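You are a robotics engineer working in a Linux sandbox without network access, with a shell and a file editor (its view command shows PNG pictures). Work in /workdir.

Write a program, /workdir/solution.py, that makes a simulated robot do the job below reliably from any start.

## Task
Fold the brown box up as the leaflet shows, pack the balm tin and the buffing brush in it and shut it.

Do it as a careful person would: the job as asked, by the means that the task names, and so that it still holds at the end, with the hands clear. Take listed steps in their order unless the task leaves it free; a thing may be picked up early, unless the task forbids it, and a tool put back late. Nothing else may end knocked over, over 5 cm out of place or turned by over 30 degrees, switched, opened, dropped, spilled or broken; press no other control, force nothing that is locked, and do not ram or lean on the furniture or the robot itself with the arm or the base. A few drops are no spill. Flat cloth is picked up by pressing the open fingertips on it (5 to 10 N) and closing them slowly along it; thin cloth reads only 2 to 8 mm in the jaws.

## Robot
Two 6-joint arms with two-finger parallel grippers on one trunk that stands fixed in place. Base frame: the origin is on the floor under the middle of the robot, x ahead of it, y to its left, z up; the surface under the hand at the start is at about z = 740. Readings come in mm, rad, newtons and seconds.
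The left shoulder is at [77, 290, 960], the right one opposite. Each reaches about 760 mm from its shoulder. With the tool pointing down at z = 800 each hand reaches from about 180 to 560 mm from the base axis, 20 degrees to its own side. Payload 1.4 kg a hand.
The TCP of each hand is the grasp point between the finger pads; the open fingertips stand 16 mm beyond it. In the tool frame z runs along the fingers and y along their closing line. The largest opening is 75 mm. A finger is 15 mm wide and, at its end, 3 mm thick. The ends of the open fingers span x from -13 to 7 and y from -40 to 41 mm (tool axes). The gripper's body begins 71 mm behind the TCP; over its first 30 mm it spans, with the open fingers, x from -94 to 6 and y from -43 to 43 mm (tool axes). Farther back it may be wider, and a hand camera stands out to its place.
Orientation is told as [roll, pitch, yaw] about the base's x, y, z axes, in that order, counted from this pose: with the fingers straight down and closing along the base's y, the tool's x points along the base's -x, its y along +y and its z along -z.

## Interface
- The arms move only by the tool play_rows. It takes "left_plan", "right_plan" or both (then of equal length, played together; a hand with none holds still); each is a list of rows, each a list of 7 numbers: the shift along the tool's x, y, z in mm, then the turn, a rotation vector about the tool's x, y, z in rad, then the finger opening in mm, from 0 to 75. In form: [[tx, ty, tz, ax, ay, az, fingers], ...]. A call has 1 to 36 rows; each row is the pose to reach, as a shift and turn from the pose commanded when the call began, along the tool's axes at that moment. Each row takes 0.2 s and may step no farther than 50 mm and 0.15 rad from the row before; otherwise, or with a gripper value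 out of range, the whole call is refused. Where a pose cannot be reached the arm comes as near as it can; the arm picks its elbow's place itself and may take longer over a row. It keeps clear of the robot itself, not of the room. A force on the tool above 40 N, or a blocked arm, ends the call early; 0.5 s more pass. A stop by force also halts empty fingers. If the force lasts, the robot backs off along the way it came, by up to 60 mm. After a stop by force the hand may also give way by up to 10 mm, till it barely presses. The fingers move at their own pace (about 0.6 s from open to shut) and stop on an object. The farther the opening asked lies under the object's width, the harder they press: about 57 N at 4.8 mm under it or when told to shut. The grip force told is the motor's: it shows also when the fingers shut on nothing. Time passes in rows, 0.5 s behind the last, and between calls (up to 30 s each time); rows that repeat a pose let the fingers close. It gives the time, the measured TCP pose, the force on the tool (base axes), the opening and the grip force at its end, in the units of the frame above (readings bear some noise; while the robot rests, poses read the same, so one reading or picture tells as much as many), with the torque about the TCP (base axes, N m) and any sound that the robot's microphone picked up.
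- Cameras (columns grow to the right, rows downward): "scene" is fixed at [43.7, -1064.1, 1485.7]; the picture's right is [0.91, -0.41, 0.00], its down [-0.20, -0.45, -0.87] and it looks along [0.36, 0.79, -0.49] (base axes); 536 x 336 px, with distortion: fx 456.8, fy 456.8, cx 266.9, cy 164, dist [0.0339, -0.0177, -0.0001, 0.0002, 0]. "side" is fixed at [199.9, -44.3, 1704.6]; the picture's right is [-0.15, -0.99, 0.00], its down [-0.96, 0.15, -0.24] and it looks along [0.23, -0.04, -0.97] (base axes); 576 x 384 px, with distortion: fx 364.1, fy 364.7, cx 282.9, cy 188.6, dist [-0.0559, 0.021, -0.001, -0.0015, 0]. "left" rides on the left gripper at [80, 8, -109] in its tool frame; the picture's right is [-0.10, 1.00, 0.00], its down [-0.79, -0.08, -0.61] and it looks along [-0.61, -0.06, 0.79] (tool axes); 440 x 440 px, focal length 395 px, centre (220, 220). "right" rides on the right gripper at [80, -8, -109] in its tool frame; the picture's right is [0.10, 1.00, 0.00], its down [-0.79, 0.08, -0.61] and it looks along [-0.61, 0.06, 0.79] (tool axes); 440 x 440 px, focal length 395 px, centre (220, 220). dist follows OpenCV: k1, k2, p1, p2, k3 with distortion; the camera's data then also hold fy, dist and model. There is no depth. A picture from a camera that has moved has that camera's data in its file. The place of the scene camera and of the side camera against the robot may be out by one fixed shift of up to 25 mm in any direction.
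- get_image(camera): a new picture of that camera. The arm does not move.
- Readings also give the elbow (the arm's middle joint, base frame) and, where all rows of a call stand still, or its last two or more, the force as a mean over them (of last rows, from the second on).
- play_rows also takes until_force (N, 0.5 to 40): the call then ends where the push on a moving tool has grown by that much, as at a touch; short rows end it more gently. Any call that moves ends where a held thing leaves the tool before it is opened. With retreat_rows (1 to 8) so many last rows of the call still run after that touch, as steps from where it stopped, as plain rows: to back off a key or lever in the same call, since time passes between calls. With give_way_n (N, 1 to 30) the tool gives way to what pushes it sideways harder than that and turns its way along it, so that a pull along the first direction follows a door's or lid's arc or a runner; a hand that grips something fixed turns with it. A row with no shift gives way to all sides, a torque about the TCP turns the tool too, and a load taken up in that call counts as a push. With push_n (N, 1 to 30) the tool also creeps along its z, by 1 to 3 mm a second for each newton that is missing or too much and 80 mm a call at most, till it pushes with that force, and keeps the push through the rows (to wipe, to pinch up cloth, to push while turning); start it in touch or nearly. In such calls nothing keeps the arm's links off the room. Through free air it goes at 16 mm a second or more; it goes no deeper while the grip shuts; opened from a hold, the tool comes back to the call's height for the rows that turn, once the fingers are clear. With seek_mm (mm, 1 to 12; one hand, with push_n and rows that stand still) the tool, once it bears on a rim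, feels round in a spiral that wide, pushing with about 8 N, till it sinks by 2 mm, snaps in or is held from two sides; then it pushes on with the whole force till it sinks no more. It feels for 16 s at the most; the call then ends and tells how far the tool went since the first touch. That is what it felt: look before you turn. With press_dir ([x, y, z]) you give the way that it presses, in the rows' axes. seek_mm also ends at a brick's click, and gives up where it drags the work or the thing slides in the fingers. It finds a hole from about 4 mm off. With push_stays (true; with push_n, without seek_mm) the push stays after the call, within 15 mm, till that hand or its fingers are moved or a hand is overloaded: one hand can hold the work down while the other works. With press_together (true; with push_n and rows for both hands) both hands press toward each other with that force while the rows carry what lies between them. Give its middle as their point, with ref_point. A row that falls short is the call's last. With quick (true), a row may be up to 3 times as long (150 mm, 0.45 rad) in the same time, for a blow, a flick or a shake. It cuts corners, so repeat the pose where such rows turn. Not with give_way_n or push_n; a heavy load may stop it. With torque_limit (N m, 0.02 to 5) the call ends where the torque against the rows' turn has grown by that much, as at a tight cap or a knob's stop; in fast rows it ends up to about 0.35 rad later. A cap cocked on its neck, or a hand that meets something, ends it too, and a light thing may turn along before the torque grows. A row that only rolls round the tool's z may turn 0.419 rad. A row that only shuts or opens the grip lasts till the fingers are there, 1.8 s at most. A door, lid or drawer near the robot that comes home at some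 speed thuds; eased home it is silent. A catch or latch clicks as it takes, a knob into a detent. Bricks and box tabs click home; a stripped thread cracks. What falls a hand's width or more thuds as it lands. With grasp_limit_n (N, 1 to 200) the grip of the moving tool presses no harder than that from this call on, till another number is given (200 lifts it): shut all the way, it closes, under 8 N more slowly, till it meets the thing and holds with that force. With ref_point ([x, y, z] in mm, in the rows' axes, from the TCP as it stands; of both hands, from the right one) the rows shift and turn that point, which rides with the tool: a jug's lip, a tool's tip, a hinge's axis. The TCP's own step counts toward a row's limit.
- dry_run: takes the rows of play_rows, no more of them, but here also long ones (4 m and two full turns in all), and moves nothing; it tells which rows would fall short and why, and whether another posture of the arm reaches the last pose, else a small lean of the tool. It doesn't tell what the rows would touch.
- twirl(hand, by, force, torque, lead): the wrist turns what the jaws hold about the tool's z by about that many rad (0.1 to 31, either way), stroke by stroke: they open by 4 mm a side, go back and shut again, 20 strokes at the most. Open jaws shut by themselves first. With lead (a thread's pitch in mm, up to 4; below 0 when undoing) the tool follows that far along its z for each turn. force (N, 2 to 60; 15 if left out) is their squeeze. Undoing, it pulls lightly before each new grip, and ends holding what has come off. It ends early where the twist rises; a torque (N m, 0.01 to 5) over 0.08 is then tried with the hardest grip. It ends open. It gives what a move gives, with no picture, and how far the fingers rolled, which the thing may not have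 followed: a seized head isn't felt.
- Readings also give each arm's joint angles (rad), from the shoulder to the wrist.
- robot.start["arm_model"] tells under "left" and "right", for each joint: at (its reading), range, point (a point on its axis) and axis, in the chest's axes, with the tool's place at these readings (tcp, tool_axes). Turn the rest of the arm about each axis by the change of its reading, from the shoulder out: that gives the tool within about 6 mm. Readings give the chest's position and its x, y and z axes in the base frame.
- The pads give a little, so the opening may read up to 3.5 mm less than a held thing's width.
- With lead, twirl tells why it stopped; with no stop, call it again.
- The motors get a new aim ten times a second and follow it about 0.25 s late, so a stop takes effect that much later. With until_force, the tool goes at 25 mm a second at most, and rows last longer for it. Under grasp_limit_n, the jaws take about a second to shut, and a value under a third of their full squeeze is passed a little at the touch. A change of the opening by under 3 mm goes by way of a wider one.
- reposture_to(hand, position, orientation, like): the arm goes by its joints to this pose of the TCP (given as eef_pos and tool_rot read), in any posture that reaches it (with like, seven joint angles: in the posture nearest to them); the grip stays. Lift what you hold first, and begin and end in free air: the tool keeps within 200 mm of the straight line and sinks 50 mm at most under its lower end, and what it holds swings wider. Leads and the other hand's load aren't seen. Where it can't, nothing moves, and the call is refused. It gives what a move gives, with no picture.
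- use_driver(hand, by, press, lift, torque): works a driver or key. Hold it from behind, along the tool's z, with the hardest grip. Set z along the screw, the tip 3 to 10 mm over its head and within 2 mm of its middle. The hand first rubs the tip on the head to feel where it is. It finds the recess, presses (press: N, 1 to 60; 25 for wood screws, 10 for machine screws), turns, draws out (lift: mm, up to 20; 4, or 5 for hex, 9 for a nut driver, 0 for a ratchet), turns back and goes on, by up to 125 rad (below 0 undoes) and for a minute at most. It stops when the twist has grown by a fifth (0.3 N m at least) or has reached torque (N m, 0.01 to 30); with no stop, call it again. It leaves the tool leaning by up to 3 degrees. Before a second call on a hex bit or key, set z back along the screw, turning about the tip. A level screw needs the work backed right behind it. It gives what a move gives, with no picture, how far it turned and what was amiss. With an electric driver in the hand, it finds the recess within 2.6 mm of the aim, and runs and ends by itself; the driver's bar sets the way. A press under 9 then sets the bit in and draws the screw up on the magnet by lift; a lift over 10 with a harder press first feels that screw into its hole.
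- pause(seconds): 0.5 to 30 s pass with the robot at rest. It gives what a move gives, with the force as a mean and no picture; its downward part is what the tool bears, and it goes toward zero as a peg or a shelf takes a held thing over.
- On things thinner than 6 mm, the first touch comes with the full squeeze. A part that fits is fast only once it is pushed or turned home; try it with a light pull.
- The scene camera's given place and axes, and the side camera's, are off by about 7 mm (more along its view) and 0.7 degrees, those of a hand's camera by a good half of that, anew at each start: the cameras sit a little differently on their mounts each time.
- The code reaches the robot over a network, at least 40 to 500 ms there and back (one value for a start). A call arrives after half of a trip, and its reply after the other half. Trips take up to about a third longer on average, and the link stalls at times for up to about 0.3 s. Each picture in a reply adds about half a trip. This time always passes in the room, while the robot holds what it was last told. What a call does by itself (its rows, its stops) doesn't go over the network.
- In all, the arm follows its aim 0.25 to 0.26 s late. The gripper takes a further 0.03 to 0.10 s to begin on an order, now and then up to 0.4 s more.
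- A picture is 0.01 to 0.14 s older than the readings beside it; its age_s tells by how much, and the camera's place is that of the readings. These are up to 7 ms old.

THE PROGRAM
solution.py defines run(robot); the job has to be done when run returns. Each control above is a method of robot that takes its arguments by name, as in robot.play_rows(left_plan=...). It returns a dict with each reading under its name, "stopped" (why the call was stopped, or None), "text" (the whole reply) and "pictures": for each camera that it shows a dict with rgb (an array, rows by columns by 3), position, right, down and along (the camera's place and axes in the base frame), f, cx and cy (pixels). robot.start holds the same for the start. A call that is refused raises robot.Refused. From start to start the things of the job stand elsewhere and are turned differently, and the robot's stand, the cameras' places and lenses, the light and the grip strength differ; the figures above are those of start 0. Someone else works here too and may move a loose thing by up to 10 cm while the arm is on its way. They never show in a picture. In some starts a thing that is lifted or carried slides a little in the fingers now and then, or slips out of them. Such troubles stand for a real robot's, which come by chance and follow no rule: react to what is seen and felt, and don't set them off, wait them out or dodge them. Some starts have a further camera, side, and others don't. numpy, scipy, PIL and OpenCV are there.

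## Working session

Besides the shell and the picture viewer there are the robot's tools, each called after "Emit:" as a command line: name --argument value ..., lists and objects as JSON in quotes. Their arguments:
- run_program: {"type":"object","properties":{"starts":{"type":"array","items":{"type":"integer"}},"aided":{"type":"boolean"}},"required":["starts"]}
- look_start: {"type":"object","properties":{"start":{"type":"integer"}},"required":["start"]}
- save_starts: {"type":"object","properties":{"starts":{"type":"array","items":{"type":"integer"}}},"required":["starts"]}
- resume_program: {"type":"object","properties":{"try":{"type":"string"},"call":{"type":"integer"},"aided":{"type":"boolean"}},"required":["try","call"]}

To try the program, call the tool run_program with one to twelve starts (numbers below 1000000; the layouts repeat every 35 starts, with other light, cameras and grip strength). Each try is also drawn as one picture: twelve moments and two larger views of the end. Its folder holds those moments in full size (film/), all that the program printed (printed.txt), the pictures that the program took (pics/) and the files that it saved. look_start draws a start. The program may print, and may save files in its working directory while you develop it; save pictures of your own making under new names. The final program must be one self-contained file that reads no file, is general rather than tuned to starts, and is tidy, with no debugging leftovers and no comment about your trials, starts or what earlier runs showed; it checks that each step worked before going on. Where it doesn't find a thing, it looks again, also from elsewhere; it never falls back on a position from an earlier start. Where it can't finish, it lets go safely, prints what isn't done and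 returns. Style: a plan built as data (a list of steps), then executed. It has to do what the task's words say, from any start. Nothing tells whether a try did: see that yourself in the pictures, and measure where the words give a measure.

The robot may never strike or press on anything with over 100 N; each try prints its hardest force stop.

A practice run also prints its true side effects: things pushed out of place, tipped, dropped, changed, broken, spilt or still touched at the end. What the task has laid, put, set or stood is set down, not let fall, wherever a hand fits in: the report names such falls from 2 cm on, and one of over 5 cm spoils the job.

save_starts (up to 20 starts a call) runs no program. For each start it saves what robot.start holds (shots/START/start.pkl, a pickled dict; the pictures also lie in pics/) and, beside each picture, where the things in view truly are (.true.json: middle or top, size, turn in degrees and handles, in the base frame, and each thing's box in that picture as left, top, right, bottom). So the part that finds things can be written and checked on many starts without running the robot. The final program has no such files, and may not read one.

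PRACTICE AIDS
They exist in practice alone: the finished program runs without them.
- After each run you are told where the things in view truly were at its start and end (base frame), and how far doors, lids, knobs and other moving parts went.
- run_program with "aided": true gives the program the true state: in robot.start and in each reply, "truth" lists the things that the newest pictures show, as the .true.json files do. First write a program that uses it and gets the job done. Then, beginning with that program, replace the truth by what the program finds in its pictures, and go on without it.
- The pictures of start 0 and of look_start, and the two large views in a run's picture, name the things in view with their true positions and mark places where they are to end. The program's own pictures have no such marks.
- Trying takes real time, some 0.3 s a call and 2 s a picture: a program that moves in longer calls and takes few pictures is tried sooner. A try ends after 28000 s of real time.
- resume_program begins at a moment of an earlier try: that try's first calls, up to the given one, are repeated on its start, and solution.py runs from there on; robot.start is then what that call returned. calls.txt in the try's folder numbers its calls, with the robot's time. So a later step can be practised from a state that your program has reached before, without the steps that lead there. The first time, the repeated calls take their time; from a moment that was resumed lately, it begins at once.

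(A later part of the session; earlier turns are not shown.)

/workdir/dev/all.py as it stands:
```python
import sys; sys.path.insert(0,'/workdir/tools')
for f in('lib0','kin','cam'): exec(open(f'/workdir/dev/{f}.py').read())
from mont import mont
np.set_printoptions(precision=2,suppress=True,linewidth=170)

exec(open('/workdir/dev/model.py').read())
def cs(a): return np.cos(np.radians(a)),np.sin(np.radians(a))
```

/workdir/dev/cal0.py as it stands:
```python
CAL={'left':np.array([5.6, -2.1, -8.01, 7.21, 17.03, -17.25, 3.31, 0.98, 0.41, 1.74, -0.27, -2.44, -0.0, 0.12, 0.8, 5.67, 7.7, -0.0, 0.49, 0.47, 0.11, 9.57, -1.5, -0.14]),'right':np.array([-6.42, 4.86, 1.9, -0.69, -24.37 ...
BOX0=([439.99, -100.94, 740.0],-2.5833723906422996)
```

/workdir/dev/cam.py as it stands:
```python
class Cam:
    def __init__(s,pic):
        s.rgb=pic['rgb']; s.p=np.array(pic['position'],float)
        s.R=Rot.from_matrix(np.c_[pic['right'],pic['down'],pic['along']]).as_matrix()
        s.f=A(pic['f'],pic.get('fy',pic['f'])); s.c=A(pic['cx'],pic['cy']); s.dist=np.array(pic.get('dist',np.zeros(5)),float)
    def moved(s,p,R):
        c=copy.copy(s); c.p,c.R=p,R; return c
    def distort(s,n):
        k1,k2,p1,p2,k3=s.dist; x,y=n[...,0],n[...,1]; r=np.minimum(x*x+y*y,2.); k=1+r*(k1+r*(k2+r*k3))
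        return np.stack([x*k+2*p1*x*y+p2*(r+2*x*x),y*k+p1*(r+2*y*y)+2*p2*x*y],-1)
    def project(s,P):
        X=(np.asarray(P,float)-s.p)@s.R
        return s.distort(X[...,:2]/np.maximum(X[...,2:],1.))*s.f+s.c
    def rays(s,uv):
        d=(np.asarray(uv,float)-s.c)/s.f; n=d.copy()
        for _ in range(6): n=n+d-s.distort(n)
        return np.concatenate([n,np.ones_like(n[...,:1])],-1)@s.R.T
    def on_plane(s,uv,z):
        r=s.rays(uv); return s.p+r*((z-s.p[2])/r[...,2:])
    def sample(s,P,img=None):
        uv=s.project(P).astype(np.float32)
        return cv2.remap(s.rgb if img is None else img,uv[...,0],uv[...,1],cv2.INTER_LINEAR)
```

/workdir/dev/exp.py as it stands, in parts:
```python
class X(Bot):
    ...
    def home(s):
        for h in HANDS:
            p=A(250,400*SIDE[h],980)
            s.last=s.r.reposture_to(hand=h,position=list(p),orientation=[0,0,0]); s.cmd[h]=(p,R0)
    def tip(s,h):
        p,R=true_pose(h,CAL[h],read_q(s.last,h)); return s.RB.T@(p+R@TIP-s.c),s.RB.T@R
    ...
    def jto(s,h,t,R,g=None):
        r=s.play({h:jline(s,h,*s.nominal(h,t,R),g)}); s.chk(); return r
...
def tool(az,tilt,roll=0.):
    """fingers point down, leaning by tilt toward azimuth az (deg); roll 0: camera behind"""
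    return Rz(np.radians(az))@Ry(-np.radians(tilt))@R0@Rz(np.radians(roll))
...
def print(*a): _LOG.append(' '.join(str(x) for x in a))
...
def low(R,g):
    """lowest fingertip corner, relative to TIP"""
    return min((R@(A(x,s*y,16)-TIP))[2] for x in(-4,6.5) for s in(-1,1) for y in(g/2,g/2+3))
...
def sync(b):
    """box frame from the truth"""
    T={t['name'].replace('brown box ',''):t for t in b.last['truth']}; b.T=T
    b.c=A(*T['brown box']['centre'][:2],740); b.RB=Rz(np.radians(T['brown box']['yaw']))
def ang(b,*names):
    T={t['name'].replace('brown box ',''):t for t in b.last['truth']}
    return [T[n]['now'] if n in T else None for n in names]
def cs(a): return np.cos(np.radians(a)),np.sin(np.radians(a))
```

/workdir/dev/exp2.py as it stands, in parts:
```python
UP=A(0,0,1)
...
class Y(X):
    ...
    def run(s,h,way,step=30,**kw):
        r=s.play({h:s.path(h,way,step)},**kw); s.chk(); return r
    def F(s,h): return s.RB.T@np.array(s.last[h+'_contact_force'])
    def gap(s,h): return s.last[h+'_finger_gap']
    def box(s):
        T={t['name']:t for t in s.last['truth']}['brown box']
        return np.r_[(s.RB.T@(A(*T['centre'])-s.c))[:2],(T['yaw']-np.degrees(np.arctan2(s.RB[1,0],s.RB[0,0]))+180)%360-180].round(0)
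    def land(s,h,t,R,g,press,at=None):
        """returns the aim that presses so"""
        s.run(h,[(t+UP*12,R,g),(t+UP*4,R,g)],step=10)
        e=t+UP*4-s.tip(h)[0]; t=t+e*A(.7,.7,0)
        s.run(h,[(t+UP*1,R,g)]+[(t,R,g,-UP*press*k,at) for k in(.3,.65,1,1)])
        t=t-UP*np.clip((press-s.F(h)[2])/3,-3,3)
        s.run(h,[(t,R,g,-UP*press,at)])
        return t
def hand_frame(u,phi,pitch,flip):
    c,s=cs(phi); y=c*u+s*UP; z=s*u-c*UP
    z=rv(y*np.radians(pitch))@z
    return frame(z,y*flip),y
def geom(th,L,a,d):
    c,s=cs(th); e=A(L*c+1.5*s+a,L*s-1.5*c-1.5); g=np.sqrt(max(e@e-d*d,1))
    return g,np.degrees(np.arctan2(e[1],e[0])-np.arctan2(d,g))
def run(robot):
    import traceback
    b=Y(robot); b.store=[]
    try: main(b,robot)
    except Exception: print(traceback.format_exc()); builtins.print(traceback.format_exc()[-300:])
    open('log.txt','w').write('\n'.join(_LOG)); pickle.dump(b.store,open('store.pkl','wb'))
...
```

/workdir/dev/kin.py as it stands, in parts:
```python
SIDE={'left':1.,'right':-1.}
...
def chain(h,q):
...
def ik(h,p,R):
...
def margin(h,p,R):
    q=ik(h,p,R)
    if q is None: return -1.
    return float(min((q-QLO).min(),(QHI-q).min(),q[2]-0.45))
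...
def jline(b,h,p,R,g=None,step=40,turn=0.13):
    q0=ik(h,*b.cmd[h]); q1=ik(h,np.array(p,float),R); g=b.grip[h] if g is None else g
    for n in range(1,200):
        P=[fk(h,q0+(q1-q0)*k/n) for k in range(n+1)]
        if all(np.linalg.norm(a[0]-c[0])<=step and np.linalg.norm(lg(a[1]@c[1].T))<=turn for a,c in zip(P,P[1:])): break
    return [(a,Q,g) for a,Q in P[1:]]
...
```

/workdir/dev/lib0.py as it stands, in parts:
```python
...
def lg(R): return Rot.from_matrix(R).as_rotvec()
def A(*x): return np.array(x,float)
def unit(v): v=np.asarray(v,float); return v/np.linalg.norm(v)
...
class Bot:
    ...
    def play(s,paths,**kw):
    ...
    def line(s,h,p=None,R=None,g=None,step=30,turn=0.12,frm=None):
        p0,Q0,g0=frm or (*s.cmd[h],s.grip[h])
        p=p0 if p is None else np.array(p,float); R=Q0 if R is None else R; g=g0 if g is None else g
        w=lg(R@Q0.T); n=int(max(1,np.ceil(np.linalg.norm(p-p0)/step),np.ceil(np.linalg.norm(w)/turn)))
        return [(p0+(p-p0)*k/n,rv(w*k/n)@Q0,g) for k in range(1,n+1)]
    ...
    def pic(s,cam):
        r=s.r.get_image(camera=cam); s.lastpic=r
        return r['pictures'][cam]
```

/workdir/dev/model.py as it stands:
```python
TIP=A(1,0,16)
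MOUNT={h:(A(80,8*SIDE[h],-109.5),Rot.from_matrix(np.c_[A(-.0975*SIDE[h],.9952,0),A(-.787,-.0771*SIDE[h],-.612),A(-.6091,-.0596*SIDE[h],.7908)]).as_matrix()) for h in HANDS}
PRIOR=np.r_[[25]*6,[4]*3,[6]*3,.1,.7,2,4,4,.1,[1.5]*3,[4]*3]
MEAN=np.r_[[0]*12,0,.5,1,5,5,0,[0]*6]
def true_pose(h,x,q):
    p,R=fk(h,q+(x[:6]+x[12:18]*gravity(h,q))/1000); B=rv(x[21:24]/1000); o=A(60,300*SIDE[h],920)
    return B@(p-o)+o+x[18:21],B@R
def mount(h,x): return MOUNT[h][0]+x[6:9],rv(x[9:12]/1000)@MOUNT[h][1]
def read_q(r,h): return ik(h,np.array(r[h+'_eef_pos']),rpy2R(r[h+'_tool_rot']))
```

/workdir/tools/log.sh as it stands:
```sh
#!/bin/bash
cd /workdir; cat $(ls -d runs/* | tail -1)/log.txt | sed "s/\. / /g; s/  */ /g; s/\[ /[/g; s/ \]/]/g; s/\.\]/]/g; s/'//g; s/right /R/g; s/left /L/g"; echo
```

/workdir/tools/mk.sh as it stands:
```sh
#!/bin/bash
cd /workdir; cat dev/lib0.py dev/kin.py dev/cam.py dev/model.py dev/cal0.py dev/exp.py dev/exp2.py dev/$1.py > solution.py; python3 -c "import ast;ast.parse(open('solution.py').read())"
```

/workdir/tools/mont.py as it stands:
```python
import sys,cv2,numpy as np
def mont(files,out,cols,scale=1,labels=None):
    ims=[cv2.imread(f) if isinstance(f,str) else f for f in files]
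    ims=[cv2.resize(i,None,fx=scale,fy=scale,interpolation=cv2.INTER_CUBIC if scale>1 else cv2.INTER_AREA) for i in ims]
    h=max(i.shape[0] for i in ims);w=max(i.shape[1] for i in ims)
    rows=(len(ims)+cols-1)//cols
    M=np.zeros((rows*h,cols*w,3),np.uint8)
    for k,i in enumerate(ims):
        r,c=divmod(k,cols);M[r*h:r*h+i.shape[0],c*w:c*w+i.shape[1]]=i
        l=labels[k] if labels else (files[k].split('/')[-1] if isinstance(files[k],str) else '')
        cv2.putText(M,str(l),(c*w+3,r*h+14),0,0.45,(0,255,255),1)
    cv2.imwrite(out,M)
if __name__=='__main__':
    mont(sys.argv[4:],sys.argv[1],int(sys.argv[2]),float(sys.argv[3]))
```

```bash
cd /workdir; tools/log.sh
```

```text
hold [1 -110 -3] [2 -4 27]
R(0.12, 0, 1)
!! Rhand out of reach, approached as far as the arm can: row 5 (row 5: the arm would meet the other arm; short by 5.0 mm and 0.0 rad)
touch in [-15 2] out [60 1] F [2 18] G 0.1 74.8 box [0 0 0] [0.1]
close in [-13 2] out [46 -0] F [2 14] G 11.5 58.6 box [0 0 0] [0.3]
!! Rhand out of reach, approached as far as the arm can: row 3 (row 3: the arm would meet the other arm; short by 6.0 mm and 0.052 rad)
rolled in [-13 2] out [46 2] F [2 14] G 10.8 58.7 box [0 0 0] [2.8]
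held in [-13 2] out [45 2] F [2 14] G 10.3 58.4 box [0 0 0] [2.8]
let go in [20 11] out [94 21] F [-4 -3] G 0.1 75.2 box [0 0 0] [1.3]
ready in [23 19] out [93 -8] F [1 3] G 0.0 75.2 box [0 0 0] [1.3]
push in [20 22] out [90 -5] F [3 -7] G 0.2 75.2 box [0 0 0] [1.3]
th 50 in [-7 57] out [60 24] F [-1 -4] G 0.0 75.2 box [0 0 0] [1.3]
th 90 in [-30 79] out [37 45] F [-0 -3] G 0.2 75.2 box [0 0 0] [1.3]
th 125 in [-46 77] out [21 44] F [4 -0] G 0.1 75.2 box [1 1 0] [1.3]
th 155 in [-51 58] out [18 28] F [4 1] G 0.0 75.2 box [1 1 0] [1.3]
held in [-52 58] out [17 28] F [1 0] G 0.0 75.2 box [1 1 0] [1.3]
off in [10 108] out [79 78] F [-1 -2] G 0.0 75.2 box [1 1 0] [1.3]
R(-1.0, 0, 1)
Traceback (most recent call last):
 File "solution.py", line 244, in run
 try: main(b,robot)
 ~~~~^^^^^^^^^
 File "solution.py", line 299, in main
 fold(b,right,name,H,u,43.5,*best(b,right,H,u,43.5))
 ~~~~^^^^^^^^^^^^^^^^^^^^^^^^^^^^^^^^^^^^^^^^^^^^^^^^^^^
 File "solution.py", line 262, in fold
 b.jto(h,t+UP*60,R,g)
 ~~~~~^^^^^^^^^^^^^^^
 File "solution.py", line 159, in jto
 r=s.play({h:jline(s,h,*s.nominal(h,t,R),g)}); s.chk(); return r
 ~~~~~~~~~^^^^^^^
 File "solution.py", line 209, in nominal
 p,Q=X.nominal(s,h,t,R)
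 ~~~~~~~~~^^^^^^^^^
 File "solution.py", line 147, in nominal
 if q is None: raise ValueError(funreachable {h} {t})
 ^^^^^^^^^^^^^^^^^^^^^^^^^^^^^^^^^^^^^^^^
ValueError: unreachable R[-100.96 20 61.3]
```

```bash
cd /workdir; ls runs/020_start0/film; python3 - <<'E'
import cv2,glob
f=sorted(glob.glob('/workdir/runs/020_start0/film/*'))
im=cv2.imread(f[5]); print(im.shape); cv2.imwrite('/workdir/v/a.png',im)
E
```

```text
00_0s.png
01_8s.png
02_8s.png
03_17s.png
04_27s.png
05_33s.png
06_33s.png
07_40s.png
08_46s.png
09_55s.png
10_55s.png
11_58s.png
(400, 640, 3)
```

View /workdir/v/a.png

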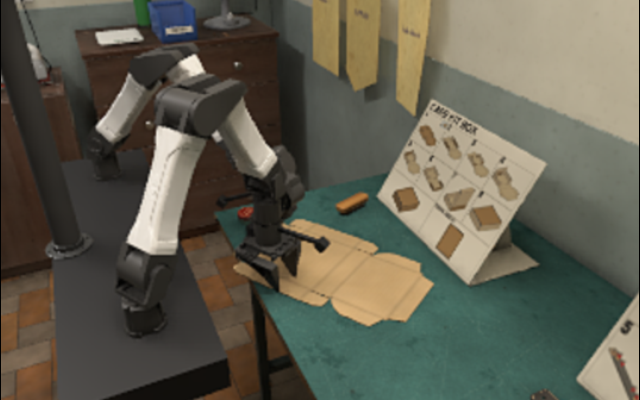

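```bash
cd /workdir; cat > dev/e19.py <<'E'
def main(b,robot):
    rng=np.random.default_rng(1); out=[]
    def rnd(h,c):
        while True:
            t=c+rng.uniform(-1,1,3)*A(60,60,30); w=t-A(60,300*SIDE[h],0)
            R=tool(np.degrees(np.arctan2(w[1],w[0]))+rng.uniform(-70,70),rng.uniform(-15,45),rng.uniform(-180,180))
            if margin(h,t,R)>.1: return t,R
    for i in range(14):
        b.home(); pl,Rl=rnd('left',A(400,-20,880))
        b.play({'left':jline(b,'left',pl,Rl,rng.choice([0.,75.]))})
        for j in range(14):
            while True:
                p,R=rnd('right',pl+A(0,-20,0)); a=rng.uniform(-2.9,-.25); d=A(np.cos(a),np.sin(a),rng.uniform(-.1,.3))
                if all(margin('right',p+d*k,R)>.05 for k in(0,100,200,330)): break
            p0,Q=b.cmd['right']; g=float(rng.choice([0,75]))
            way=[(x,Y,g) for x,Y,_ in jline(b,'right',p+d*330,R,step=150,turn=.5)]+[(p+d*k,R,g) for k in range(310,-1,-20)]
            rows=[[*map(float,Q.T@(x-p0)),*map(float,lg(Q.T@Y)),g] for x,Y,g in way]
            try: r=robot.dry_run(right_plan=rows)
            except robot.Refused as e: print('refused',e); continue
            out.append((b.cmd['left'],b.grip['left'],way,r['text']))
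            if len(out)<3: print(len(way),{k:v for k,v in r.items() if k!='pictures'})
    b.store=out
E
tools/mk.sh e19
```

```text
(no output)
```

Emit:
run_program --starts '[0]'

```text
start 0: the program ran to its end; ended at 130 s after 238 calls; force stops 0; side effects: none; picture: runs/021_start0/film.png
truly, at the start (base frame, mm): brown box middle [440.0, -101.0, 741.0], turned -148.0 degrees; balm tin middle [366.0, 123.0, 752.0], turned 37.0 degrees; brown box inside top [441.0, -103.0, 743.0], turned -148.0 degrees; buffing brush middle [637.0, 54.0, 754.0], turned 19.0 degrees; brown box right side middle [344.0, -161.0, 741.0], turned to 0.0 degrees (shut 90.0, open 0.0); brown box right front ear middle [294.0, -81.0, 741.0], turned to -0.0 degrees (shut 90.0, open 0.0); brown box inner wall middle [364.0, 19.0, 741.0], turned to 0.0 degrees (shut 90.0, open 0.0); brown box wall top middle [377.0, -1.0, 741.0], turned to -0.0 degrees (shut 90.0, open 0.0); brown box right back ear middle [394.0, -240.0, 741.0], turned to 0.0 degrees (shut 90.0, open 0.0); brown box front wall middle [391.0, -22.0, 741.0], turned to -0.0 degrees (shut 90.0, open 0.0); brown box left front ear middle [485.0, 39.0, 741.0], turned to -0.0 degrees (shut 90.0, open 0.0); brown box back wall middle [490.0, -180.0, 741.0], turned to -0.0 degrees (shut 90.0, open 0.0); brown box right lid wing middle [450.0, -312.0, 741.0], turned to 0.0 degrees (shut 90.0, open 0.0); brown box lid middle [536.0, -255.0, 741.0], turned to 0.0 degrees (shut 90.0, open 0.0); brown box left side middle [536.0, -41.0, 741.0], turned to 0.0 degrees (shut 90.0, open 0.0); brown box left back ear middle [585.0, -120.0, 741.0], turned to 0.0 degrees (shut 90.0, open 0.0)
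truly, at the end (base frame, mm): brown box middle [440.0, -101.0, 741.0], turned -148.0 degrees; balm tin middle [366.0, 123.0, 752.0], turned 37.0 degrees; brown box inside top [441.0, -103.0, 743.0], turned -148.0 degrees; buffing brush middle [637.0, 54.0, 754.0], turned 19.0 degrees; brown box inner wall middle [364.0, 19.0, 741.0], turned to 0.0 degrees (shut 90.0, open 0.0); brown box wall top middle [377.0, -1.0, 741.0], turned to -0.0 degrees (shut 90.0, open 0.0); brown box front wall middle [391.0, -22.0, 741.0], turned to -0.0 degrees (shut 90.0, open 0.0); brown box left front ear middle [485.0, 39.0, 741.0], turned to -0.0 degrees (shut 90.0, open 0.0); brown box right front ear middle [294.0, -81.0, 741.0], turned to -0.0 degrees (shut 90.0, open 0.0); brown box left side middle [536.0, -41.0, 741.0], turned to 0.0 degrees (shut 90.0, open 0.0); brown box right side middle [344.0, -161.0, 741.0], turned to 0.0 degrees (shut 90.0, open 0.0); brown box back wall middle [490.0, -180.0, 741.0], turned to -0.0 degrees (shut 90.0, open 0.0); brown box left back ear middle [585.0, -120.0, 741.0], turned to 0.0 degrees (shut 90.0, open 0.0); brown box right back ear middle [394.0, -240.0, 741.0], turned to 0.0 degrees (shut 90.0, open 0.0); brown box right lid wing middle [450.0, -312.0, 741.0], turned to 0.0 degrees (shut 90.0, open 0.0); brown box lid middle [536.0, -255.0, 741.0], turned to 0.0 degrees (shut 90.0, open 0.0)
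truly, parts that move: brown box right side turns from 90 (shut) to 0 (open) degrees: 0 at the start, 0 to 0 on the way, 0 at the end; brown box right front ear turns from 90 (shut) to 0 (open) degrees: -0 at the start, -0 to -0 on the way, -0 at the end; brown box inner wall turns from 90 (shut) to 0 (open) degrees: 0 at the start, 0 to 0 on the way, 0 at the end; brown box wall top turns from 90 (shut) to 0 (open) degrees: -0 at the start, -0 to -0 on the way, -0 at the end; brown box right back ear turns from 90 (shut) to 0 (open) degrees: 0 at the start, 0 to 0 on the way, 0 at the end; brown box front wall turns from 90 (shut) to 0 (open) degrees: -0 at the start, -0 to -0 on the way, -0 at the end; brown box left front ear turns from 90 (shut) to 0 (open) degrees: -0 at the start, -0 to -0 on the way, -0 at the end; brown box back wall turns from 90 (shut) to 0 (open) degrees: -0 at the start, -0 to -0 on the way, -0 at the end
```

```bash
cd /workdir; tools/log.sh | cut -c1-1200 | head -8
```

```text
20 {stopped: None, text: Rhand would fall short: row 19, 20 (row 19: the arm would meet the other arm; short by 13.0 mm and 0.0 rad; no clear posture reaches the last pose from here; it does with the tool turned by [0.262, 0.035, -0.035] rad about the base axes), Rhand would fall short: row 19, 20 (row 19: the arm would meet the other arm; short by 13.0 mm and 0.0 rad; no clear posture reaches the last pose from here; it does with the tool turned by [0.262, 0.035, -0.035] rad about the base axes)}
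18 {stopped: None, text: "Rhand would fall short: row 2, 3, 4, 5, 6, 7, 8, 9, 10, 11, 12, 13, 14, 15, 16, 17, 18 (row 2: the arm would meet the robots body; short by 11.0 mm and 0.052 rad; another posture of the arm reaches the last pose)", Rhand would fall short: "row 2, 3, 4, 5, 6, 7, 8, 9, 10, 11, 12, 13, 14, 15, 16, 17, 18 (row 2: the arm would meet the robots body; short by 11.0 mm and 0.052 rad; another posture of the arm reaches the last pose)"}
```

```bash
cd /workdir; cat > /tmp/g.py <<'E'
exec(open('/workdir/dev/all.py').read())
import re
from scipy.optimize import least_squares
S=pickle.load(open('/workdir/runs/021_start0/store.pkl','rb')); D=[]; body=0
for (pl,Rl),gl,way,txt in S:
    m=re.search(r'\(row (\d+): the arm would meet the other arm; short by ([\d.]+) mm and ([\d.]+)',txt)
    if not m: body+='body' in txt; continue
    k=int(m[1])-1
    if k<len(way)-15 or float(m[3])>.02: continue
    p,R,g=way[k]; d=unit(way[k-1][0]-p); D.append((ik('left',pl,Rl),gl,ik('right',p+d*min(20,float(m[2])),R),g))
print(len(S),len(D),body)
C=[(chain('left',a),gl,chain('right',b),g) for a,gl,b,g in D]
def pts(ch,g,x,s):
    p,R,J,_=ch; T=lambda *v:p+R@A(*v); out=[]
    def cap(a,b,r,n): out.extend([np.r_[a+(b-a)*t,r] for t in np.linspace(0,1,n)])
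    cap(J[2],J[3],x[0],6); cap(J[3],J[4],x[1],3); cap(J[4],T(-44,0,x[2]),x[3],3)
    cap(T(x[4],-x[5],x[6]),T(x[4],x[5],x[6]),x[7],3); cap(T(x[8],-x[9],x[10]),T(x[8],x[9],x[10]),x[11],3)
    cap(T(x[12],8*s,x[13]),T(x[12],8*s,x[13]),x[14],1)
    for y in(-1,1): cap(T(x[15],y*(g/2+x[16]),x[17]),T(x[18],y*(g/2+x[19]),x[20]),x[21],3)
    return np.array(out)
def res(x):
    o=[]
    for a,gl,b,g in C:
        P=pts(a,gl,x,1); Q=pts(b,g,x,-1); o.append((np.linalg.norm(P[:,None,:3]-Q[None,:,:3],axis=-1)-P[:,None,3]-Q[None,:,3]).min())
    return np.r_[o,(x-x0)*.15]
x0=A(45,45,-100,45,-75,25,-90,35,-15,25,-90,35,80,-109,35,0,0,5,-45,10,-55,22)
print(np.percentile(res(x0)[:len(C)],[0,5,25,50,75,95,100]))
r=least_squares(res,x0,loss='soft_l1',f_scale=5,max_nfev=40); print(r.x.round(0)); print(np.percentile(r.fun[:len(C)],[0,5,25,50,75,95,100]))
print(np.percentile([np.linalg.norm(a[0]-b[0]) for a,_,b,_ in C],[0,5,25,50,75,95,100]))
E
python3 /tmp/g.py
```

```text
196 123 38
[-64.   -50.64 -30.07 -13.6   -1.3   21.1   39.08]
[   1.   68. -112.   19.  -70.   28.  -98.   17.    1.   47.  -78.    4.   97. -116.  -16.   42.   19.   -4.  -42.   41.  -29.   11.]
[-34.91 -10.21  -4.11   0.43   3.81  10.65  21.11]
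[ 31.81  58.25  96.99 133.75 173.87 229.64 286.17]
```

```bash
cd /workdir; cat > dev/e20.py <<'E'
def main(b,robot):
    b.home(); b.c=A(0,0,0); b.RB=np.eye(3)
    want=A(330,-170,1000)
    best=None
    for tilt in range(20,80,5):
        for az in range(-110,-50,5):
            for y in(100,140,180):
              for z in(900,940,980):
                R=tool(az,tilt,0); p=A(330,y,z); c=p+R@MOUNT['left'][0]; v=R@MOUNT['left'][1][:,2]
                if margin('left',p,R)>.05:
                    k=(np.degrees(np.arccos(v@unit(want-c)))+abs(v[2])*20+abs(np.linalg.norm(want-c)-400)*.1,tilt,az,y,z)
                    best=min(best or k,k)
    print(best); _,tilt,az,y,z=best
    b.play({'left':jline(b,'left',A(330,y,z),tool(az,tilt,0))})
    for roll,g in((0,75),(0,0),(90,75),(90,0)):
        b.play({'right':jline(b,'right',A(330,-170,900),tool(0,0,roll),g)}); b.last=robot.pause(seconds=1)
        b.store.append((b.pic('left'),{k:v for k,v in b.last.items() if k!='pictures'}))
E
tools/mk.sh e20
```

```text
(no output)
```

Emit:
run_program --starts '[0]'

```text
start 0: the program ran to its end; ended at 23 s after 15 calls; force stops 0; side effects: none; picture: runs/022_start0/film.png
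truly, at the start (base frame, mm): brown box middle [440.0, -101.0, 741.0], turned -148.0 degrees; balm tin middle [366.0, 123.0, 752.0], turned 37.0 degrees; brown box inside top [441.0, -103.0, 743.0], turned -148.0 degrees; buffing brush middle [637.0, 54.0, 754.0], turned 19.0 degrees; brown box right side middle [344.0, -161.0, 741.0], turned to 0.0 degrees (shut 90.0, open 0.0); brown box right front ear middle [294.0, -81.0, 741.0], turned to -0.0 degrees (shut 90.0, open 0.0); brown box inner wall middle [364.0, 19.0, 741.0], turned to 0.0 degrees (shut 90.0, open 0.0); brown box wall top middle [377.0, -1.0, 741.0], turned to -0.0 degrees (shut 90.0, open 0.0); brown box right back ear middle [394.0, -240.0, 741.0], turned to 0.0 degrees (shut 90.0, open 0.0); brown box front wall middle [391.0, -22.0, 741.0], turned to -0.0 degrees (shut 90.0, open 0.0); brown box left front ear middle [485.0, 39.0, 741.0], turned to -0.0 degrees (shut 90.0, open 0.0); brown box back wall middle [490.0, -180.0, 741.0], turned to -0.0 degrees (shut 90.0, open 0.0); brown box right lid wing middle [450.0, -312.0, 741.0], turned to 0.0 degrees (shut 90.0, open 0.0); brown box lid middle [536.0, -255.0, 741.0], turned to 0.0 degrees (shut 90.0, open 0.0); brown box left side middle [536.0, -41.0, 741.0], turned to 0.0 degrees (shut 90.0, open 0.0); brown box left back ear middle [585.0, -120.0, 741.0], turned to 0.0 degrees (shut 90.0, open 0.0)
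truly, at the end (base frame, mm): brown box middle [440.0, -101.0, 741.0], turned -148.0 degrees; balm tin middle [366.0, 123.0, 752.0], turned 37.0 degrees; brown box inside top [441.0, -103.0, 743.0], turned -148.0 degrees; buffing brush middle [637.0, 54.0, 754.0], turned 19.0 degrees; brown box right side middle [344.0, -161.0, 741.0], turned to 0.0 degrees (shut 90.0, open 0.0); brown box right back ear middle [394.0, -240.0, 741.0], turned to 0.0 degrees (shut 90.0, open 0.0); brown box right front ear middle [294.0, -81.0, 741.0], turned to -0.0 degrees (shut 90.0, open 0.0); brown box front wall middle [391.0, -22.0, 741.0], turned to -0.0 degrees (shut 90.0, open 0.0); brown box back wall middle [490.0, -180.0, 741.0], turned to -0.0 degrees (shut 90.0, open 0.0); brown box wall top middle [377.0, -1.0, 741.0], turned to -0.0 degrees (shut 90.0, open 0.0); brown box right lid wing middle [450.0, -312.0, 741.0], turned to 0.0 degrees (shut 90.0, open 0.0); brown box inner wall middle [364.0, 19.0, 741.0], turned to 0.0 degrees (shut 90.0, open 0.0); brown box lid middle [536.0, -255.0, 741.0], turned to 0.0 degrees (shut 90.0, open 0.0); brown box left front ear middle [485.0, 39.0, 741.0], turned to -0.0 degrees (shut 90.0, open 0.0); brown box left side middle [536.0, -41.0, 741.0], turned to 0.0 degrees (shut 90.0, open 0.0); brown box left back ear middle [585.0, -120.0, 741.0], turned to 0.0 degrees (shut 90.0, open 0.0)
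truly, parts that move: brown box right side turns from 90 (shut) to 0 (open) degrees: 0 at the start, 0 to 0 on the way, 0 at the end; brown box right front ear turns from 90 (shut) to 0 (open) degrees: -0 at the start, -0 to -0 on the way, -0 at the end; brown box inner wall turns from 90 (shut) to 0 (open) degrees: 0 at the start, 0 to 0 on the way, 0 at the end; brown box wall top turns from 90 (shut) to 0 (open) degrees: -0 at the start, -0 to -0 on the way, -0 at the end; brown box right back ear turns from 90 (shut) to 0 (open) degrees: 0 at the start, 0 to 0 on the way, 0 at the end; brown box front wall turns from 90 (shut) to 0 (open) degrees: -0 at the start, -0 to -0 on the way, -0 at the end; brown box left front ear turns from 90 (shut) to 0 (open) degrees: -0 at the start, -0 to -0 on the way, -0 at the end; brown box back wall turns from 90 (shut) to 0 (open) degrees: -0 at the start, -0 to -0 on the way, -0 at the end
```

```bash
cd /workdir; tools/log.sh; cat > /tmp/t.py <<'E'
exec(open('/workdir/dev/all.py').read()); exec(open('/workdir/dev/cal0.py').read())
S=[s for s in pickle.load(open('/workdir/runs/022_start0/store.pkl','rb')) if 'rgb' in s[0]]
T=[]
for pic,r in S:
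    p,R=true_pose('left',CAL['left'],read_q(r,'left')); m,Q=mount('left',CAL['left']); c=Cam(pic).moved(p+R@m,R@Q)
    p,R=true_pose('right',CAL['right'],read_q(r,'right'))
    ax=0 if abs(R[0,0])>.7 else 1
    us=np.arange(-150,150,.8); zs=np.arange(-300,30,.8); P=np.zeros((len(zs),len(us),3)); P[...,ax]=us[None]; P[...,2]=zs[:,None]
    if ax==1: P[...,0]=-44
    im=c.sample(p+P@R.T); im=(255*(im/255.)**.55).astype(np.uint8)
    for v in range(-150,150,50): cv2.line(im,(int((v+150)/.8),0),(int((v+150)/.8),999),(255,255,0) if v==0 else (0,160,255),1)
    for v in range(-300,30,50): cv2.line(im,(0,int((v+300)/.8)),(999,int((v+300)/.8)),(255,255,0) if v==0 else (0,160,255),1)
    T.append(im)
cv2.imwrite('/workdir/v/a.png',np.hstack(T)[...,::-1])
E
python3 /tmp/t.py
```

```text
(np.float64(2.74626951782736), 55, -85, 100, 980)
```

View /workdir/v/a.png

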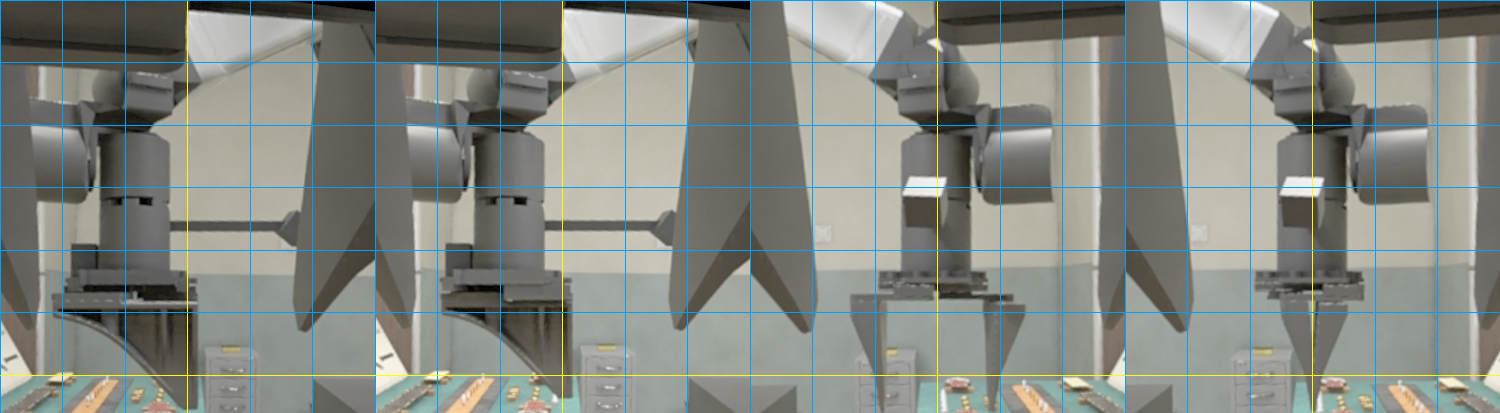

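```bash
cd /workdir; cat > /tmp/g2.py <<'E'
exec(open('/tmp/g.py').read().split('def pts')[0])
def balls(h,ch,g):
    p,R,J,ax=ch; s=SIDE[h]; T=lambda *v:p+R@A(*v); out=[]
    def cap(a,b,r,n,k): out.extend([np.r_[a+(b-a)*t,r,k] for t in np.linspace(0,1,n)])
    cap(J[2],J[3],35,8,0); cap(J[3],J[4],35,3,1); a=ax[4]*s; cap(J[4]+a*50,J[4]+a*75,38,2,2)
    cap(T(-44,0,-170),T(-44,0,-95),30,4,3); cap(T(85,8*s,-116),T(85,8*s,-116),22,1,4); cap(T(0,8*s,-118),T(55,8*s,-118),8,4,5)
    for y in(-1,1):
        cap(T(-88,y*30,-72),T(-6,y*30,-72),17,4,6)
        cap(T(-92,y*(g/2+14),-56),T(-6,y*(g/2+14),-56),14,4,7)
        cap(T(-45,y*(g/2+8),-32),T(-3,y*(g/2+8),-32),10,3,8); cap(T(-18,y*(g/2+3),-10),T(0,y*(g/2+3),-10),7,2,9); cap(T(1,y*(g/2+2),11),T(1,y*(g/2+2),11),6,1,10)
    return np.array(out)
o=[]
for a,gl,b,g in C:
    P=balls('left',a,gl); Q=balls('right',b,g); d=np.linalg.norm(P[:,None,:3]-Q[None,:,:3],axis=-1)-P[:,None,3]-Q[None,:,3]
    i,j=np.unravel_index(d.argmin(),d.shape); o.append((d.min(),*sorted((P[i,4],Q[j,4]))))
o=np.array(o); print(np.percentile(o[:,0],[0,5,25,50,75,95,100]))
for k in sorted(set(map(tuple,o[:,1:]))): print([int(v) for v in k],o[(o[:,1:]==k).all(1),0].round(0).astype(int))
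E
python3 /tmp/g2.py
```

```text
196 123 38
[-34.63 -26.41 -17.2  -11.71  -5.94   5.41  10.63]
[0, 2] [ -7 -14   6  11  -3  -9]
[1, 2] [ -3  -1   2   7   4 -15   3   6  -5  -8 -13   2  -7]
[1, 4] [-1 -8 -7]
[1, 7] [1]
[2, 2] [ -8  -8 -21 -13 -16 -12 -16 -19  -9 -11 -10 -15   2 -19 -15 -15  -5 -15 -14 -13 -19  -6  -8  -9 -12 -13 -17  -6  -3 -21 -20  -8 -12 -13  -9 -17  -9  -3  -4 -19 -17  -1
 -12 -16]
[2, 3] [-7  7]
[2, 4] [-14  -6 -14  -7  -7  -4 -12  -1]
[2, 5] [0]
[2, 6] [-4  9 -4  9 -5]
[2, 7] [-12  -9]
[3, 4] [-29 -21 -20 -20 -15 -33]
[3, 7] [-35]
[4, 4] [-30]
[4, 6] [-33 -23 -17 -23 -19]
[6, 6] [-20  -8 -12  -8 -21 -25 -24]
[6, 7] [-13 -19 -24 -17  -4 -26 -26 -28]
[6, 8] [-13  -7 -16]
[7, 7] [-23 -13  -9]
[7, 8] [-10 -17  -9 -10]
```

```bash
cd /workdir; cat >> dev/exp2.py <<'E'
def best(b,h,H,u,L):
    o=[]
    for pitch in(0,10,-10,20,-20,30,-30,40,-40):
        for flip in(1,-1):
            m=min(margin(h,b.c+b.RB@t-b.RB@R@TIP,b.RB@R) for t,R in((H+u*10,hand_frame(u,-2.6,pitch,flip)[0]),(H+UP*18,hand_frame(u,33,pitch,flip)[0]),(H-u*30+UP*8,hand_frame(u,30,pitch,flip)[0]),(H+u*10+UP*60,hand_frame(u,-2,pitch,flip)[0])))
            o.append((min(m,.12)-abs(pitch)*1e-3,pitch,flip))
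    print(h,max(o)); return max(o)[1:]
def fork(b,h,name,H,u,L,pitch,flip,top=155,wait=8,G=10,press=26):
    def rep(l):
        t,R=b.tip(h); g=b.gap(h); y=R[:,1]*np.sign(R[:,1]@u); f=lambda p:A((p-H)@u,p[2]).round(0)
        print(l,'in',f(t-y*g/2),'out',f(t+y*g/2),'F',A(b.F(h)@u,b.F(h)[2]).round(0),'G',b.last[h+'_grip_force'],g,'box',b.box(),ang(b,name))
    lift=-low(hand_frame(u,0,pitch,flip)[0],0)
    def W(I,g,phi,cmd,k=1):
        R,y=hand_frame(u,phi,pitch,flip)
        return I+y*g/2+UP*2.5*max(0,cs(phi)[1]),R,cmd,-UP*press-u*2*k,-y*k*g/2
    g=75; R,y=hand_frame(u,-2.6,pitch,flip); a=g-L-3.5
    t=H+UP*(1.5+lift)-a*u+y*g/2
    b.jto(h,t+UP*60,R,g)
    t=b.land(h,t,R,g,press); rep('touch'); I=t-y*g/2
    for th0,th1 in((0,40),(21,80)):
        b.play({h:b.line(h,g=0)*2},grasp_limit_n=G); rep('close')
        g=b.gap(h); d=max(L*cs(th0)[1]-2,0); a=g-L*cs(th0)[0]-1.5*cs(th0)[1]; I=I+u*(75-g)/2
        for part in np.array_split(np.arange(th0+2.5,th1+1,2.5),2):
            way=[W(I,*geom(th,L,a,d),0,min(1,(th-th0)/5)) for th in part]
            b.run(h,way); rep(f'rolled {part[-1]}')
        b.last=b.r.pause(seconds=4); rep('held')
        g,phi=geom(th1,L,a,d)
        if th0==0:
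            b.run(h,[W(I,75,phi*k,75,k) for k in(1,.75,.5,.25,0,0)],grasp_limit_n=200); rep('back')
    t,R=b.tip(h); b.run(h,[(t+UP*4+u*6,R,75)]*2+[(t+UP*40+u*6,hand_frame(u,0,pitch,flip)[0],75)],grasp_limit_n=200); rep('let go')
    sync(b); th0=ang(b,name)[0]; g=75; a=g-L*cs(th0)[0]-1.5*cs(th0)[1]-3; R,y=hand_frame(u,0,pitch,flip)
    t=H+UP*(1.5+lift)-a*u+y*g/2; b.run(h,[(t+UP*40,R,g)])
    t=b.land(h,t,R,g,press); rep('touch'); I=t-y*g/2
    T=np.arange(th0,top+.1,.5); c,s=cs(T); r=24.5
    tipphi=np.degrees(np.arctan2(r*s-1.5*c-1.5,a+r*c+1.5*s)); phi=np.where(T<110,(T-th0)/(110-th0)*np.interp(110,T,tipphi),tipphi)
    cp,sp=cs(phi); gs=np.where(T-phi<90,(a+L*c+1.5*s)*cp+(L*s-1.5*c-1.5)*sp,(a*s+1.5+1.5*c)/(s*cp-c*sp))
    marks=np.linspace(75,gs[-1],int((75-gs[-1])/3.05)+1)[1:]; way=[]; last=75
    for m in marks:
        for x in(last+(m-last)/2,m): way.append(W(I,x,np.interp(-x,-gs,phi),m,min(1,(75-x)/10)))
        last=m
    for part in np.array_split(np.arange(len(way)//2),4):
        b.run(h,way[2*part[0]:2*part[-1]+2]); rep(f'to {np.interp(-marks[part[-1]],-gs,T):.0f}')
    b.last=b.r.pause(seconds=wait); rep('held')
    b.run(h,[W(I,x,np.interp(-x,-gs,phi),x) for x in np.arange(gs[-1]+8,62,8)]); rep('open')
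    t,R=b.tip(h); b.run(h,[(t+UP*5,R,62),(t+UP*70,R,62)]); rep('off')
E
cat > dev/e21.py <<'E'
def main(b,robot):
    b.home(); b.pic('side'); b.last=robot.pause(seconds=.5); sync(b)
    for name,s,h in(('right side',1,'right'),('left side',-1,'left')):
        H=A(91.5*s,20*s,1.5); u=A(s,0,0); sync(b)
        fork(b,h,name,H,u,43.5,*best(b,h,H,u,43.5)); b.home()
    b.pic('side')
E
tools/mk.sh e21
```

```text
(no output)
```

Emit:
run_program --starts '[0]' --aided true

```text
start 0: the program ran to its end; ended at 152 s after 59 calls; force stops 3, the hardest at 54 N; side effects: none; picture: runs/023_start0/film.png
truly, at the start (base frame, mm): brown box middle [440.0, -101.0, 741.0], turned -148.0 degrees; balm tin middle [366.0, 123.0, 752.0], turned 37.0 degrees; brown box inside top [441.0, -103.0, 743.0], turned -148.0 degrees; buffing brush middle [637.0, 54.0, 754.0], turned 19.0 degrees; brown box right side middle [344.0, -161.0, 741.0], turned to 0.0 degrees (shut 90.0, open 0.0); brown box right front ear middle [294.0, -81.0, 741.0], turned to -0.0 degrees (shut 90.0, open 0.0); brown box inner wall middle [364.0, 19.0, 741.0], turned to 0.0 degrees (shut 90.0, open 0.0); brown box wall top middle [377.0, -1.0, 741.0], turned to -0.0 degrees (shut 90.0, open 0.0); brown box right back ear middle [394.0, -240.0, 741.0], turned to 0.0 degrees (shut 90.0, open 0.0); brown box front wall middle [391.0, -22.0, 741.0], turned to -0.0 degrees (shut 90.0, open 0.0); brown box left front ear middle [485.0, 39.0, 741.0], turned to -0.0 degrees (shut 90.0, open 0.0); brown box back wall middle [490.0, -180.0, 741.0], turned to -0.0 degrees (shut 90.0, open 0.0); brown box right lid wing middle [450.0, -312.0, 741.0], turned to 0.0 degrees (shut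 90.0, open 0.0); brown box lid middle [536.0, -255.0, 741.0], turned to 0.0 degrees (shut 90.0, open 0.0); brown box left side middle [536.0, -41.0, 741.0], turned to 0.0 degrees (shut 90.0, open 0.0); brown box left back ear middle [585.0, -120.0, 741.0], turned to 0.0 degrees (shut 90.0, open 0.0)
truly, at the end (base frame, mm): brown box middle [437.0, -121.0, 741.0], turned -146.0 degrees; balm tin middle [366.0, 123.0, 752.0], turned 37.0 degrees; brown box inside top [438.0, -123.0, 743.0], turned -146.0 degrees; buffing brush middle [637.0, 54.0, 754.0], turned 19.0 degrees; brown box right back ear middle [402.0, -257.0, 758.0], turned to 0.2 degrees (shut 90.0, open 0.0); brown box right lid wing middle [455.0, -331.0, 742.0], turned to 0.1 degrees (shut 90.0, open 0.0); brown box right side middle [350.0, -180.0, 759.0], turned to 51.8 degrees (shut 90.0, open 0.0); brown box right front ear middle [296.0, -101.0, 758.0], turned to 0.0 degrees (shut 90.0, open 0.0); brown box back wall middle [489.0, -198.0, 742.0], turned to 0.0 degrees (shut 90.0, open 0.0); brown box lid middle [539.0, -271.0, 742.0], turned to -0.0 degrees (shut 90.0, open 0.0); brown box lid flap middle [586.0, -340.0, 741.0], turned to 0.0 degrees (shut 90.0, open 0.0); brown box front wall middle [384.0, -44.0, 742.0], turned to 0.6 degrees (shut 90.0, open 0.0)
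truly, parts that move: brown box right side turns from 90 (shut) to 0 (open) degrees: 0 at the start, 0 to 96.4 on the way, 51.8 at the end; brown box right front ear turns from 90 (shut) to 0 (open) degrees: -0 at the start, -0 to -0 on the way, 0 at the end; brown box inner wall turns from 90 (shut) to 0 (open) degrees: 0 at the start, 0 to 0 on the way, -0 at the end; brown box wall top turns from 90 (shut) to 0 (open) degrees: -0 at the start, -0.1 to -0 on the way, -0.1 at the end; brown box right back ear turns from 90 (shut) to 0 (open) degrees: 0 at the start, 0 to 0.3 on the way, 0.2 at the end; brown box front wall turns from 90 (shut) to 0 (open) degrees: -0 at the start, -0 to 0.8 on the way, 0.6 at the end; brown box left front ear turns from 90 (shut) to 0 (open) degrees: -0 at the start, -0 to 0.7 on the way, 0.6 at the end; brown box back wall turns from 90 (shut) to 0 (open) degrees: -0 at the start, -0 to 0.2 on the way, 0 at the end
```

```bash
cd /workdir; tools/log.sh
```

```text
R(0.09999999999999999, 20, 1)
touch in [-22 1] out [52 -1] F [-4 28] G 0.1 74.6 box [0 0 0] [0.0]
close in [-19 0] out [51 -1] F [2 29] G 7.2 69.9 box [4 0 0] [0.2]
rolled 20.0 in [-20 1] out [47 14] F [2 28] G 5.3 68.1 box [3 1 0] [20.4]
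rolled 40.0 in [-24 2] out [30 25] F [-2 21] G 0.1 58.3 box [3 1 0] [11.8]
held in [-10 3] out [-10 3] F [-7 15] G 12.4 0.0 box [15 -2 1] [11.8]
back in [-7 -1] out [67 3] F [4 31] G 0.1 74.3 box [15 -2 1] [11.8]
close in [-7 -1] out [61 2] F [5 30] G 9.7 68.0 box [15 -2 1] [11.5]
rolled 51.0 in [-11 3] out [49 24] F [2 25] G 9.9 63.9 box [14 -2 1] [41.2]
rolled 78.5 in [-6 3] out [35 34] F [2 16] G 5.0 51.2 box [14 -2 1] [64.1]
held in [7 4] out [37 29] F [1 12] G 8.5 39.2 box [9 -2 0] [49.0]
let go in [-2 53] out [73 56] F [-2 -2] G 0.1 75.1 box [9 -2 0] [31.3]
touch in [-30 -0] out [44 -0] F [4 28] G 0.0 74.5 box [0 0 0] [31.3]
to 72 in [-32 2] out [23 23] F [-0 24] G 0.1 59.2 box [0 0 0] [70.0]
to 105 in [-27 2] out [7 29] F [3 19] G 0.1 43.2 box [-4 -0 0] [90.6]
MARGIN R[73.36 21.33 19.77] [0.69 1.21 1.06 1.57 1.86 -1.5]
MARGIN R[72.45 21.33 19.7] [0.69 1.24 1.01 1.61 1.86 -1.5]
MARGIN R[71.71 21.33 19.41] [0.69 1.26 0.98 1.63 1.86 -1.5]
MARGIN R[70.99 21.33 19.08] [0.69 1.28 0.95 1.65 1.86 -1.5]
MARGIN R[70.29 21.33 18.73] [0.69 1.3 0.92 1.67 1.86 -1.5]
MARGIN R[69.6 21.33 18.36] [0.69 1.31 0.89 1.69 1.86 -1.51]
MARGIN R[68.94 21.33 17.96] [0.69 1.33 0.87 1.71 1.86 -1.51]
MARGIN R[68.29 21.33 17.53] [0.69 1.34 0.84 1.73 1.86 -1.51]
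MARGIN R[67.65 21.33 17.09] [0.68 1.36 0.82 1.74 1.86 -1.51]
MARGIN R[67.03 21.33 16.63] [0.68 1.37 0.8 1.76 1.86 -1.51]
STOPPED stopped in row 4 (Rhand): the force on the tool passed its limit at 54 N (the readings are from after the stop); the commanded pose is now the measured one
to 129 in [-30 7] out [0 30] F [-5 5] G 0.5 38.1 box [-14 3 0] [89.1]
MARGIN R[66.43 21.33 16.15] [0.68 1.38 0.78 1.77 1.86 -1.51]
MARGIN R[65.84 21.33 15.65] [0.68 1.39 0.77 1.78 1.86 -1.51]
MARGIN R[65.26 21.33 15.15] [0.68 1.4 0.75 1.78 1.86 -1.51]
MARGIN R[64.71 21.33 14.6] [0.68 1.4 0.74 1.79 1.86 -1.51]
MARGIN R[64.19 21.33 14.01] [0.68 1.4 0.75 1.78 1.86 -1.51]
MARGIN R[63.71 21.33 13.37] [0.68 1.38 0.78 1.75 1.86 -1.51]
MARGIN R[63.26 21.33 12.67] [0.68 1.36 0.82 1.72 1.86 -1.51]
MARGIN R[62.84 21.33 11.91] [0.69 1.32 0.89 1.66 1.86 -1.5]
!! Rhand out of reach, approached as far as the arm can: row 1 (row 1: joint 4 at its end (1 is at the shoulder); short by 20.0 mm and 0.052 rad)
to 155 in [-23 11] out [-3 27] F [-1 3] G 1.5 25.8 box [-14 3 0] [96.4]
held in [-23 11] out [-3 27] F [2 4] G 2.6 25.8 box [-14 3 0] [95.9]
MARGIN R[65.36 21.33 15.23] [0.68 1.4 0.75 1.78 1.86 -1.51]
MARGIN R[68.51 21.33 17.68] [0.69 1.34 0.85 1.72 1.86 -1.51]
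MARGIN R[72.09 21.33 19.56] [0.69 1.25 0.99 1.62 1.86 -1.5]
STOPPED stopped in row 2 (Rhand): the held thing Lthe tool; the commanded pose is now the measured one
!! Rhand out of reach, approached as far as the arm can: row 1 (row 1: joint 4 at its end (1 is at the shoulder); short by 2.0 mm and 0.07 rad)
open in [-21 12] out [0 29] F [-5 -1] G 2.2 26.9 box [-19 5 -1] [82.2]
MARGIN R[81.38 21.71 25.77] [0.69 1.19 1.09 1.58 1.86 -1.47]
MARGIN R[81.38 21.71 90.77] [0.69 1.07 1.07 1.72 1.86 -1.47]
!! Rhand out of reach, approached as far as the arm can: row 1 (row 1: joint 4 at its end (1 is at the shoulder); short by 5.0 mm and 0.0 rad)
off in [-32 7] out [15 45] F [-0 5] G 0.1 61.2 box [-23 7 -2] [52.4]
L(0.09, -30, 1)
touch in [-30 -9] out [44 -12] F [-5 29] G 0.1 74.6 box [0 0 0] [0.3]
close in [-22 -8] out [41 -11] F [0 28] G 9.4 62.4 box [-2 0 0] [0.3]
rolled 20.0 in [-24 -8] out [36 3] F [3 27] G 8.2 61.3 box [-2 0 0] [19.9]
rolled 40.0 in [-25 -7] out [28 16] F [0 27] G 9.5 58.0 box [-2 0 0] [41.3]
held in [-24 -7] out [28 17] F [-1 26] G 9.0 57.9 box [-2 0 0] [41.8]
back in [-22 -7] out [52 -8] F [2 26] G 0.1 74.7 box [-2 0 0] [19.5]
close in [-19 -6] out [40 -9] F [1 26] G 12.3 58.5 box [-4 -0 -1] [19.4]
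rolled 51.0 in [-22 -8] out [29 9] F [-1 26] G 8.6 53.6 box [-3 1 -1] [51.4]
rolled 78.5 in [-10 -2] out [20 23] F [4 22] G 1.4 38.9 box [-3 1 0] [70.2]
held in [-7 -2] out [21 22] F [4 20] G 7.0 37.1 box [-1 1 0] [66.0]
let go in [-15 52] out [60 55] F [-5 1] G 0.0 75.2 box [-0 1 0] [35.6]
touch in [-40 -9] out [34 -11] F [0 28] G 0.0 74.6 box [0 0 0] [35.6]
to 75 in [-41 -9] out [15 10] F [-0 30] G 0.1 58.7 box [-1 -0 0] [74.0]
STOPPED stopped in row 2 (Lhand): the force on the tool passed its limit at 40 N (the readings are from after the stop); the commanded pose is now the measured one
to 108 in [-35 4] out [18 23] F [-1 14] G 2.8 56.4 box [-1 -0 0] [76.4]
to 127 in [-30 -7] out [-4 17] F [3 28] G 23.4 34.9 box [20 4 2] [66.0]
to 155 in [-24 2] out [-6 18] F [-3 33] G 32.7 23.7 box [21 5 2] [73.9]
held in [-24 2] out [-6 18] F [-1 34] G 32.2 23.6 box [20 6 2] [73.9]
STOPPED stopped in row 2 (Lhand): the force on the tool passed its limit at 40 N (the readings are from after the stop); the commanded pose is now the measured one
open in [-29 6] out [-2 30] F [-2 9] G 9.9 35.7 box [26 8 3] [63.6]
off in [-39 54] out [7 95] F [1 -3] G 0.0 61.9 box [26 8 3] [41.0]
```

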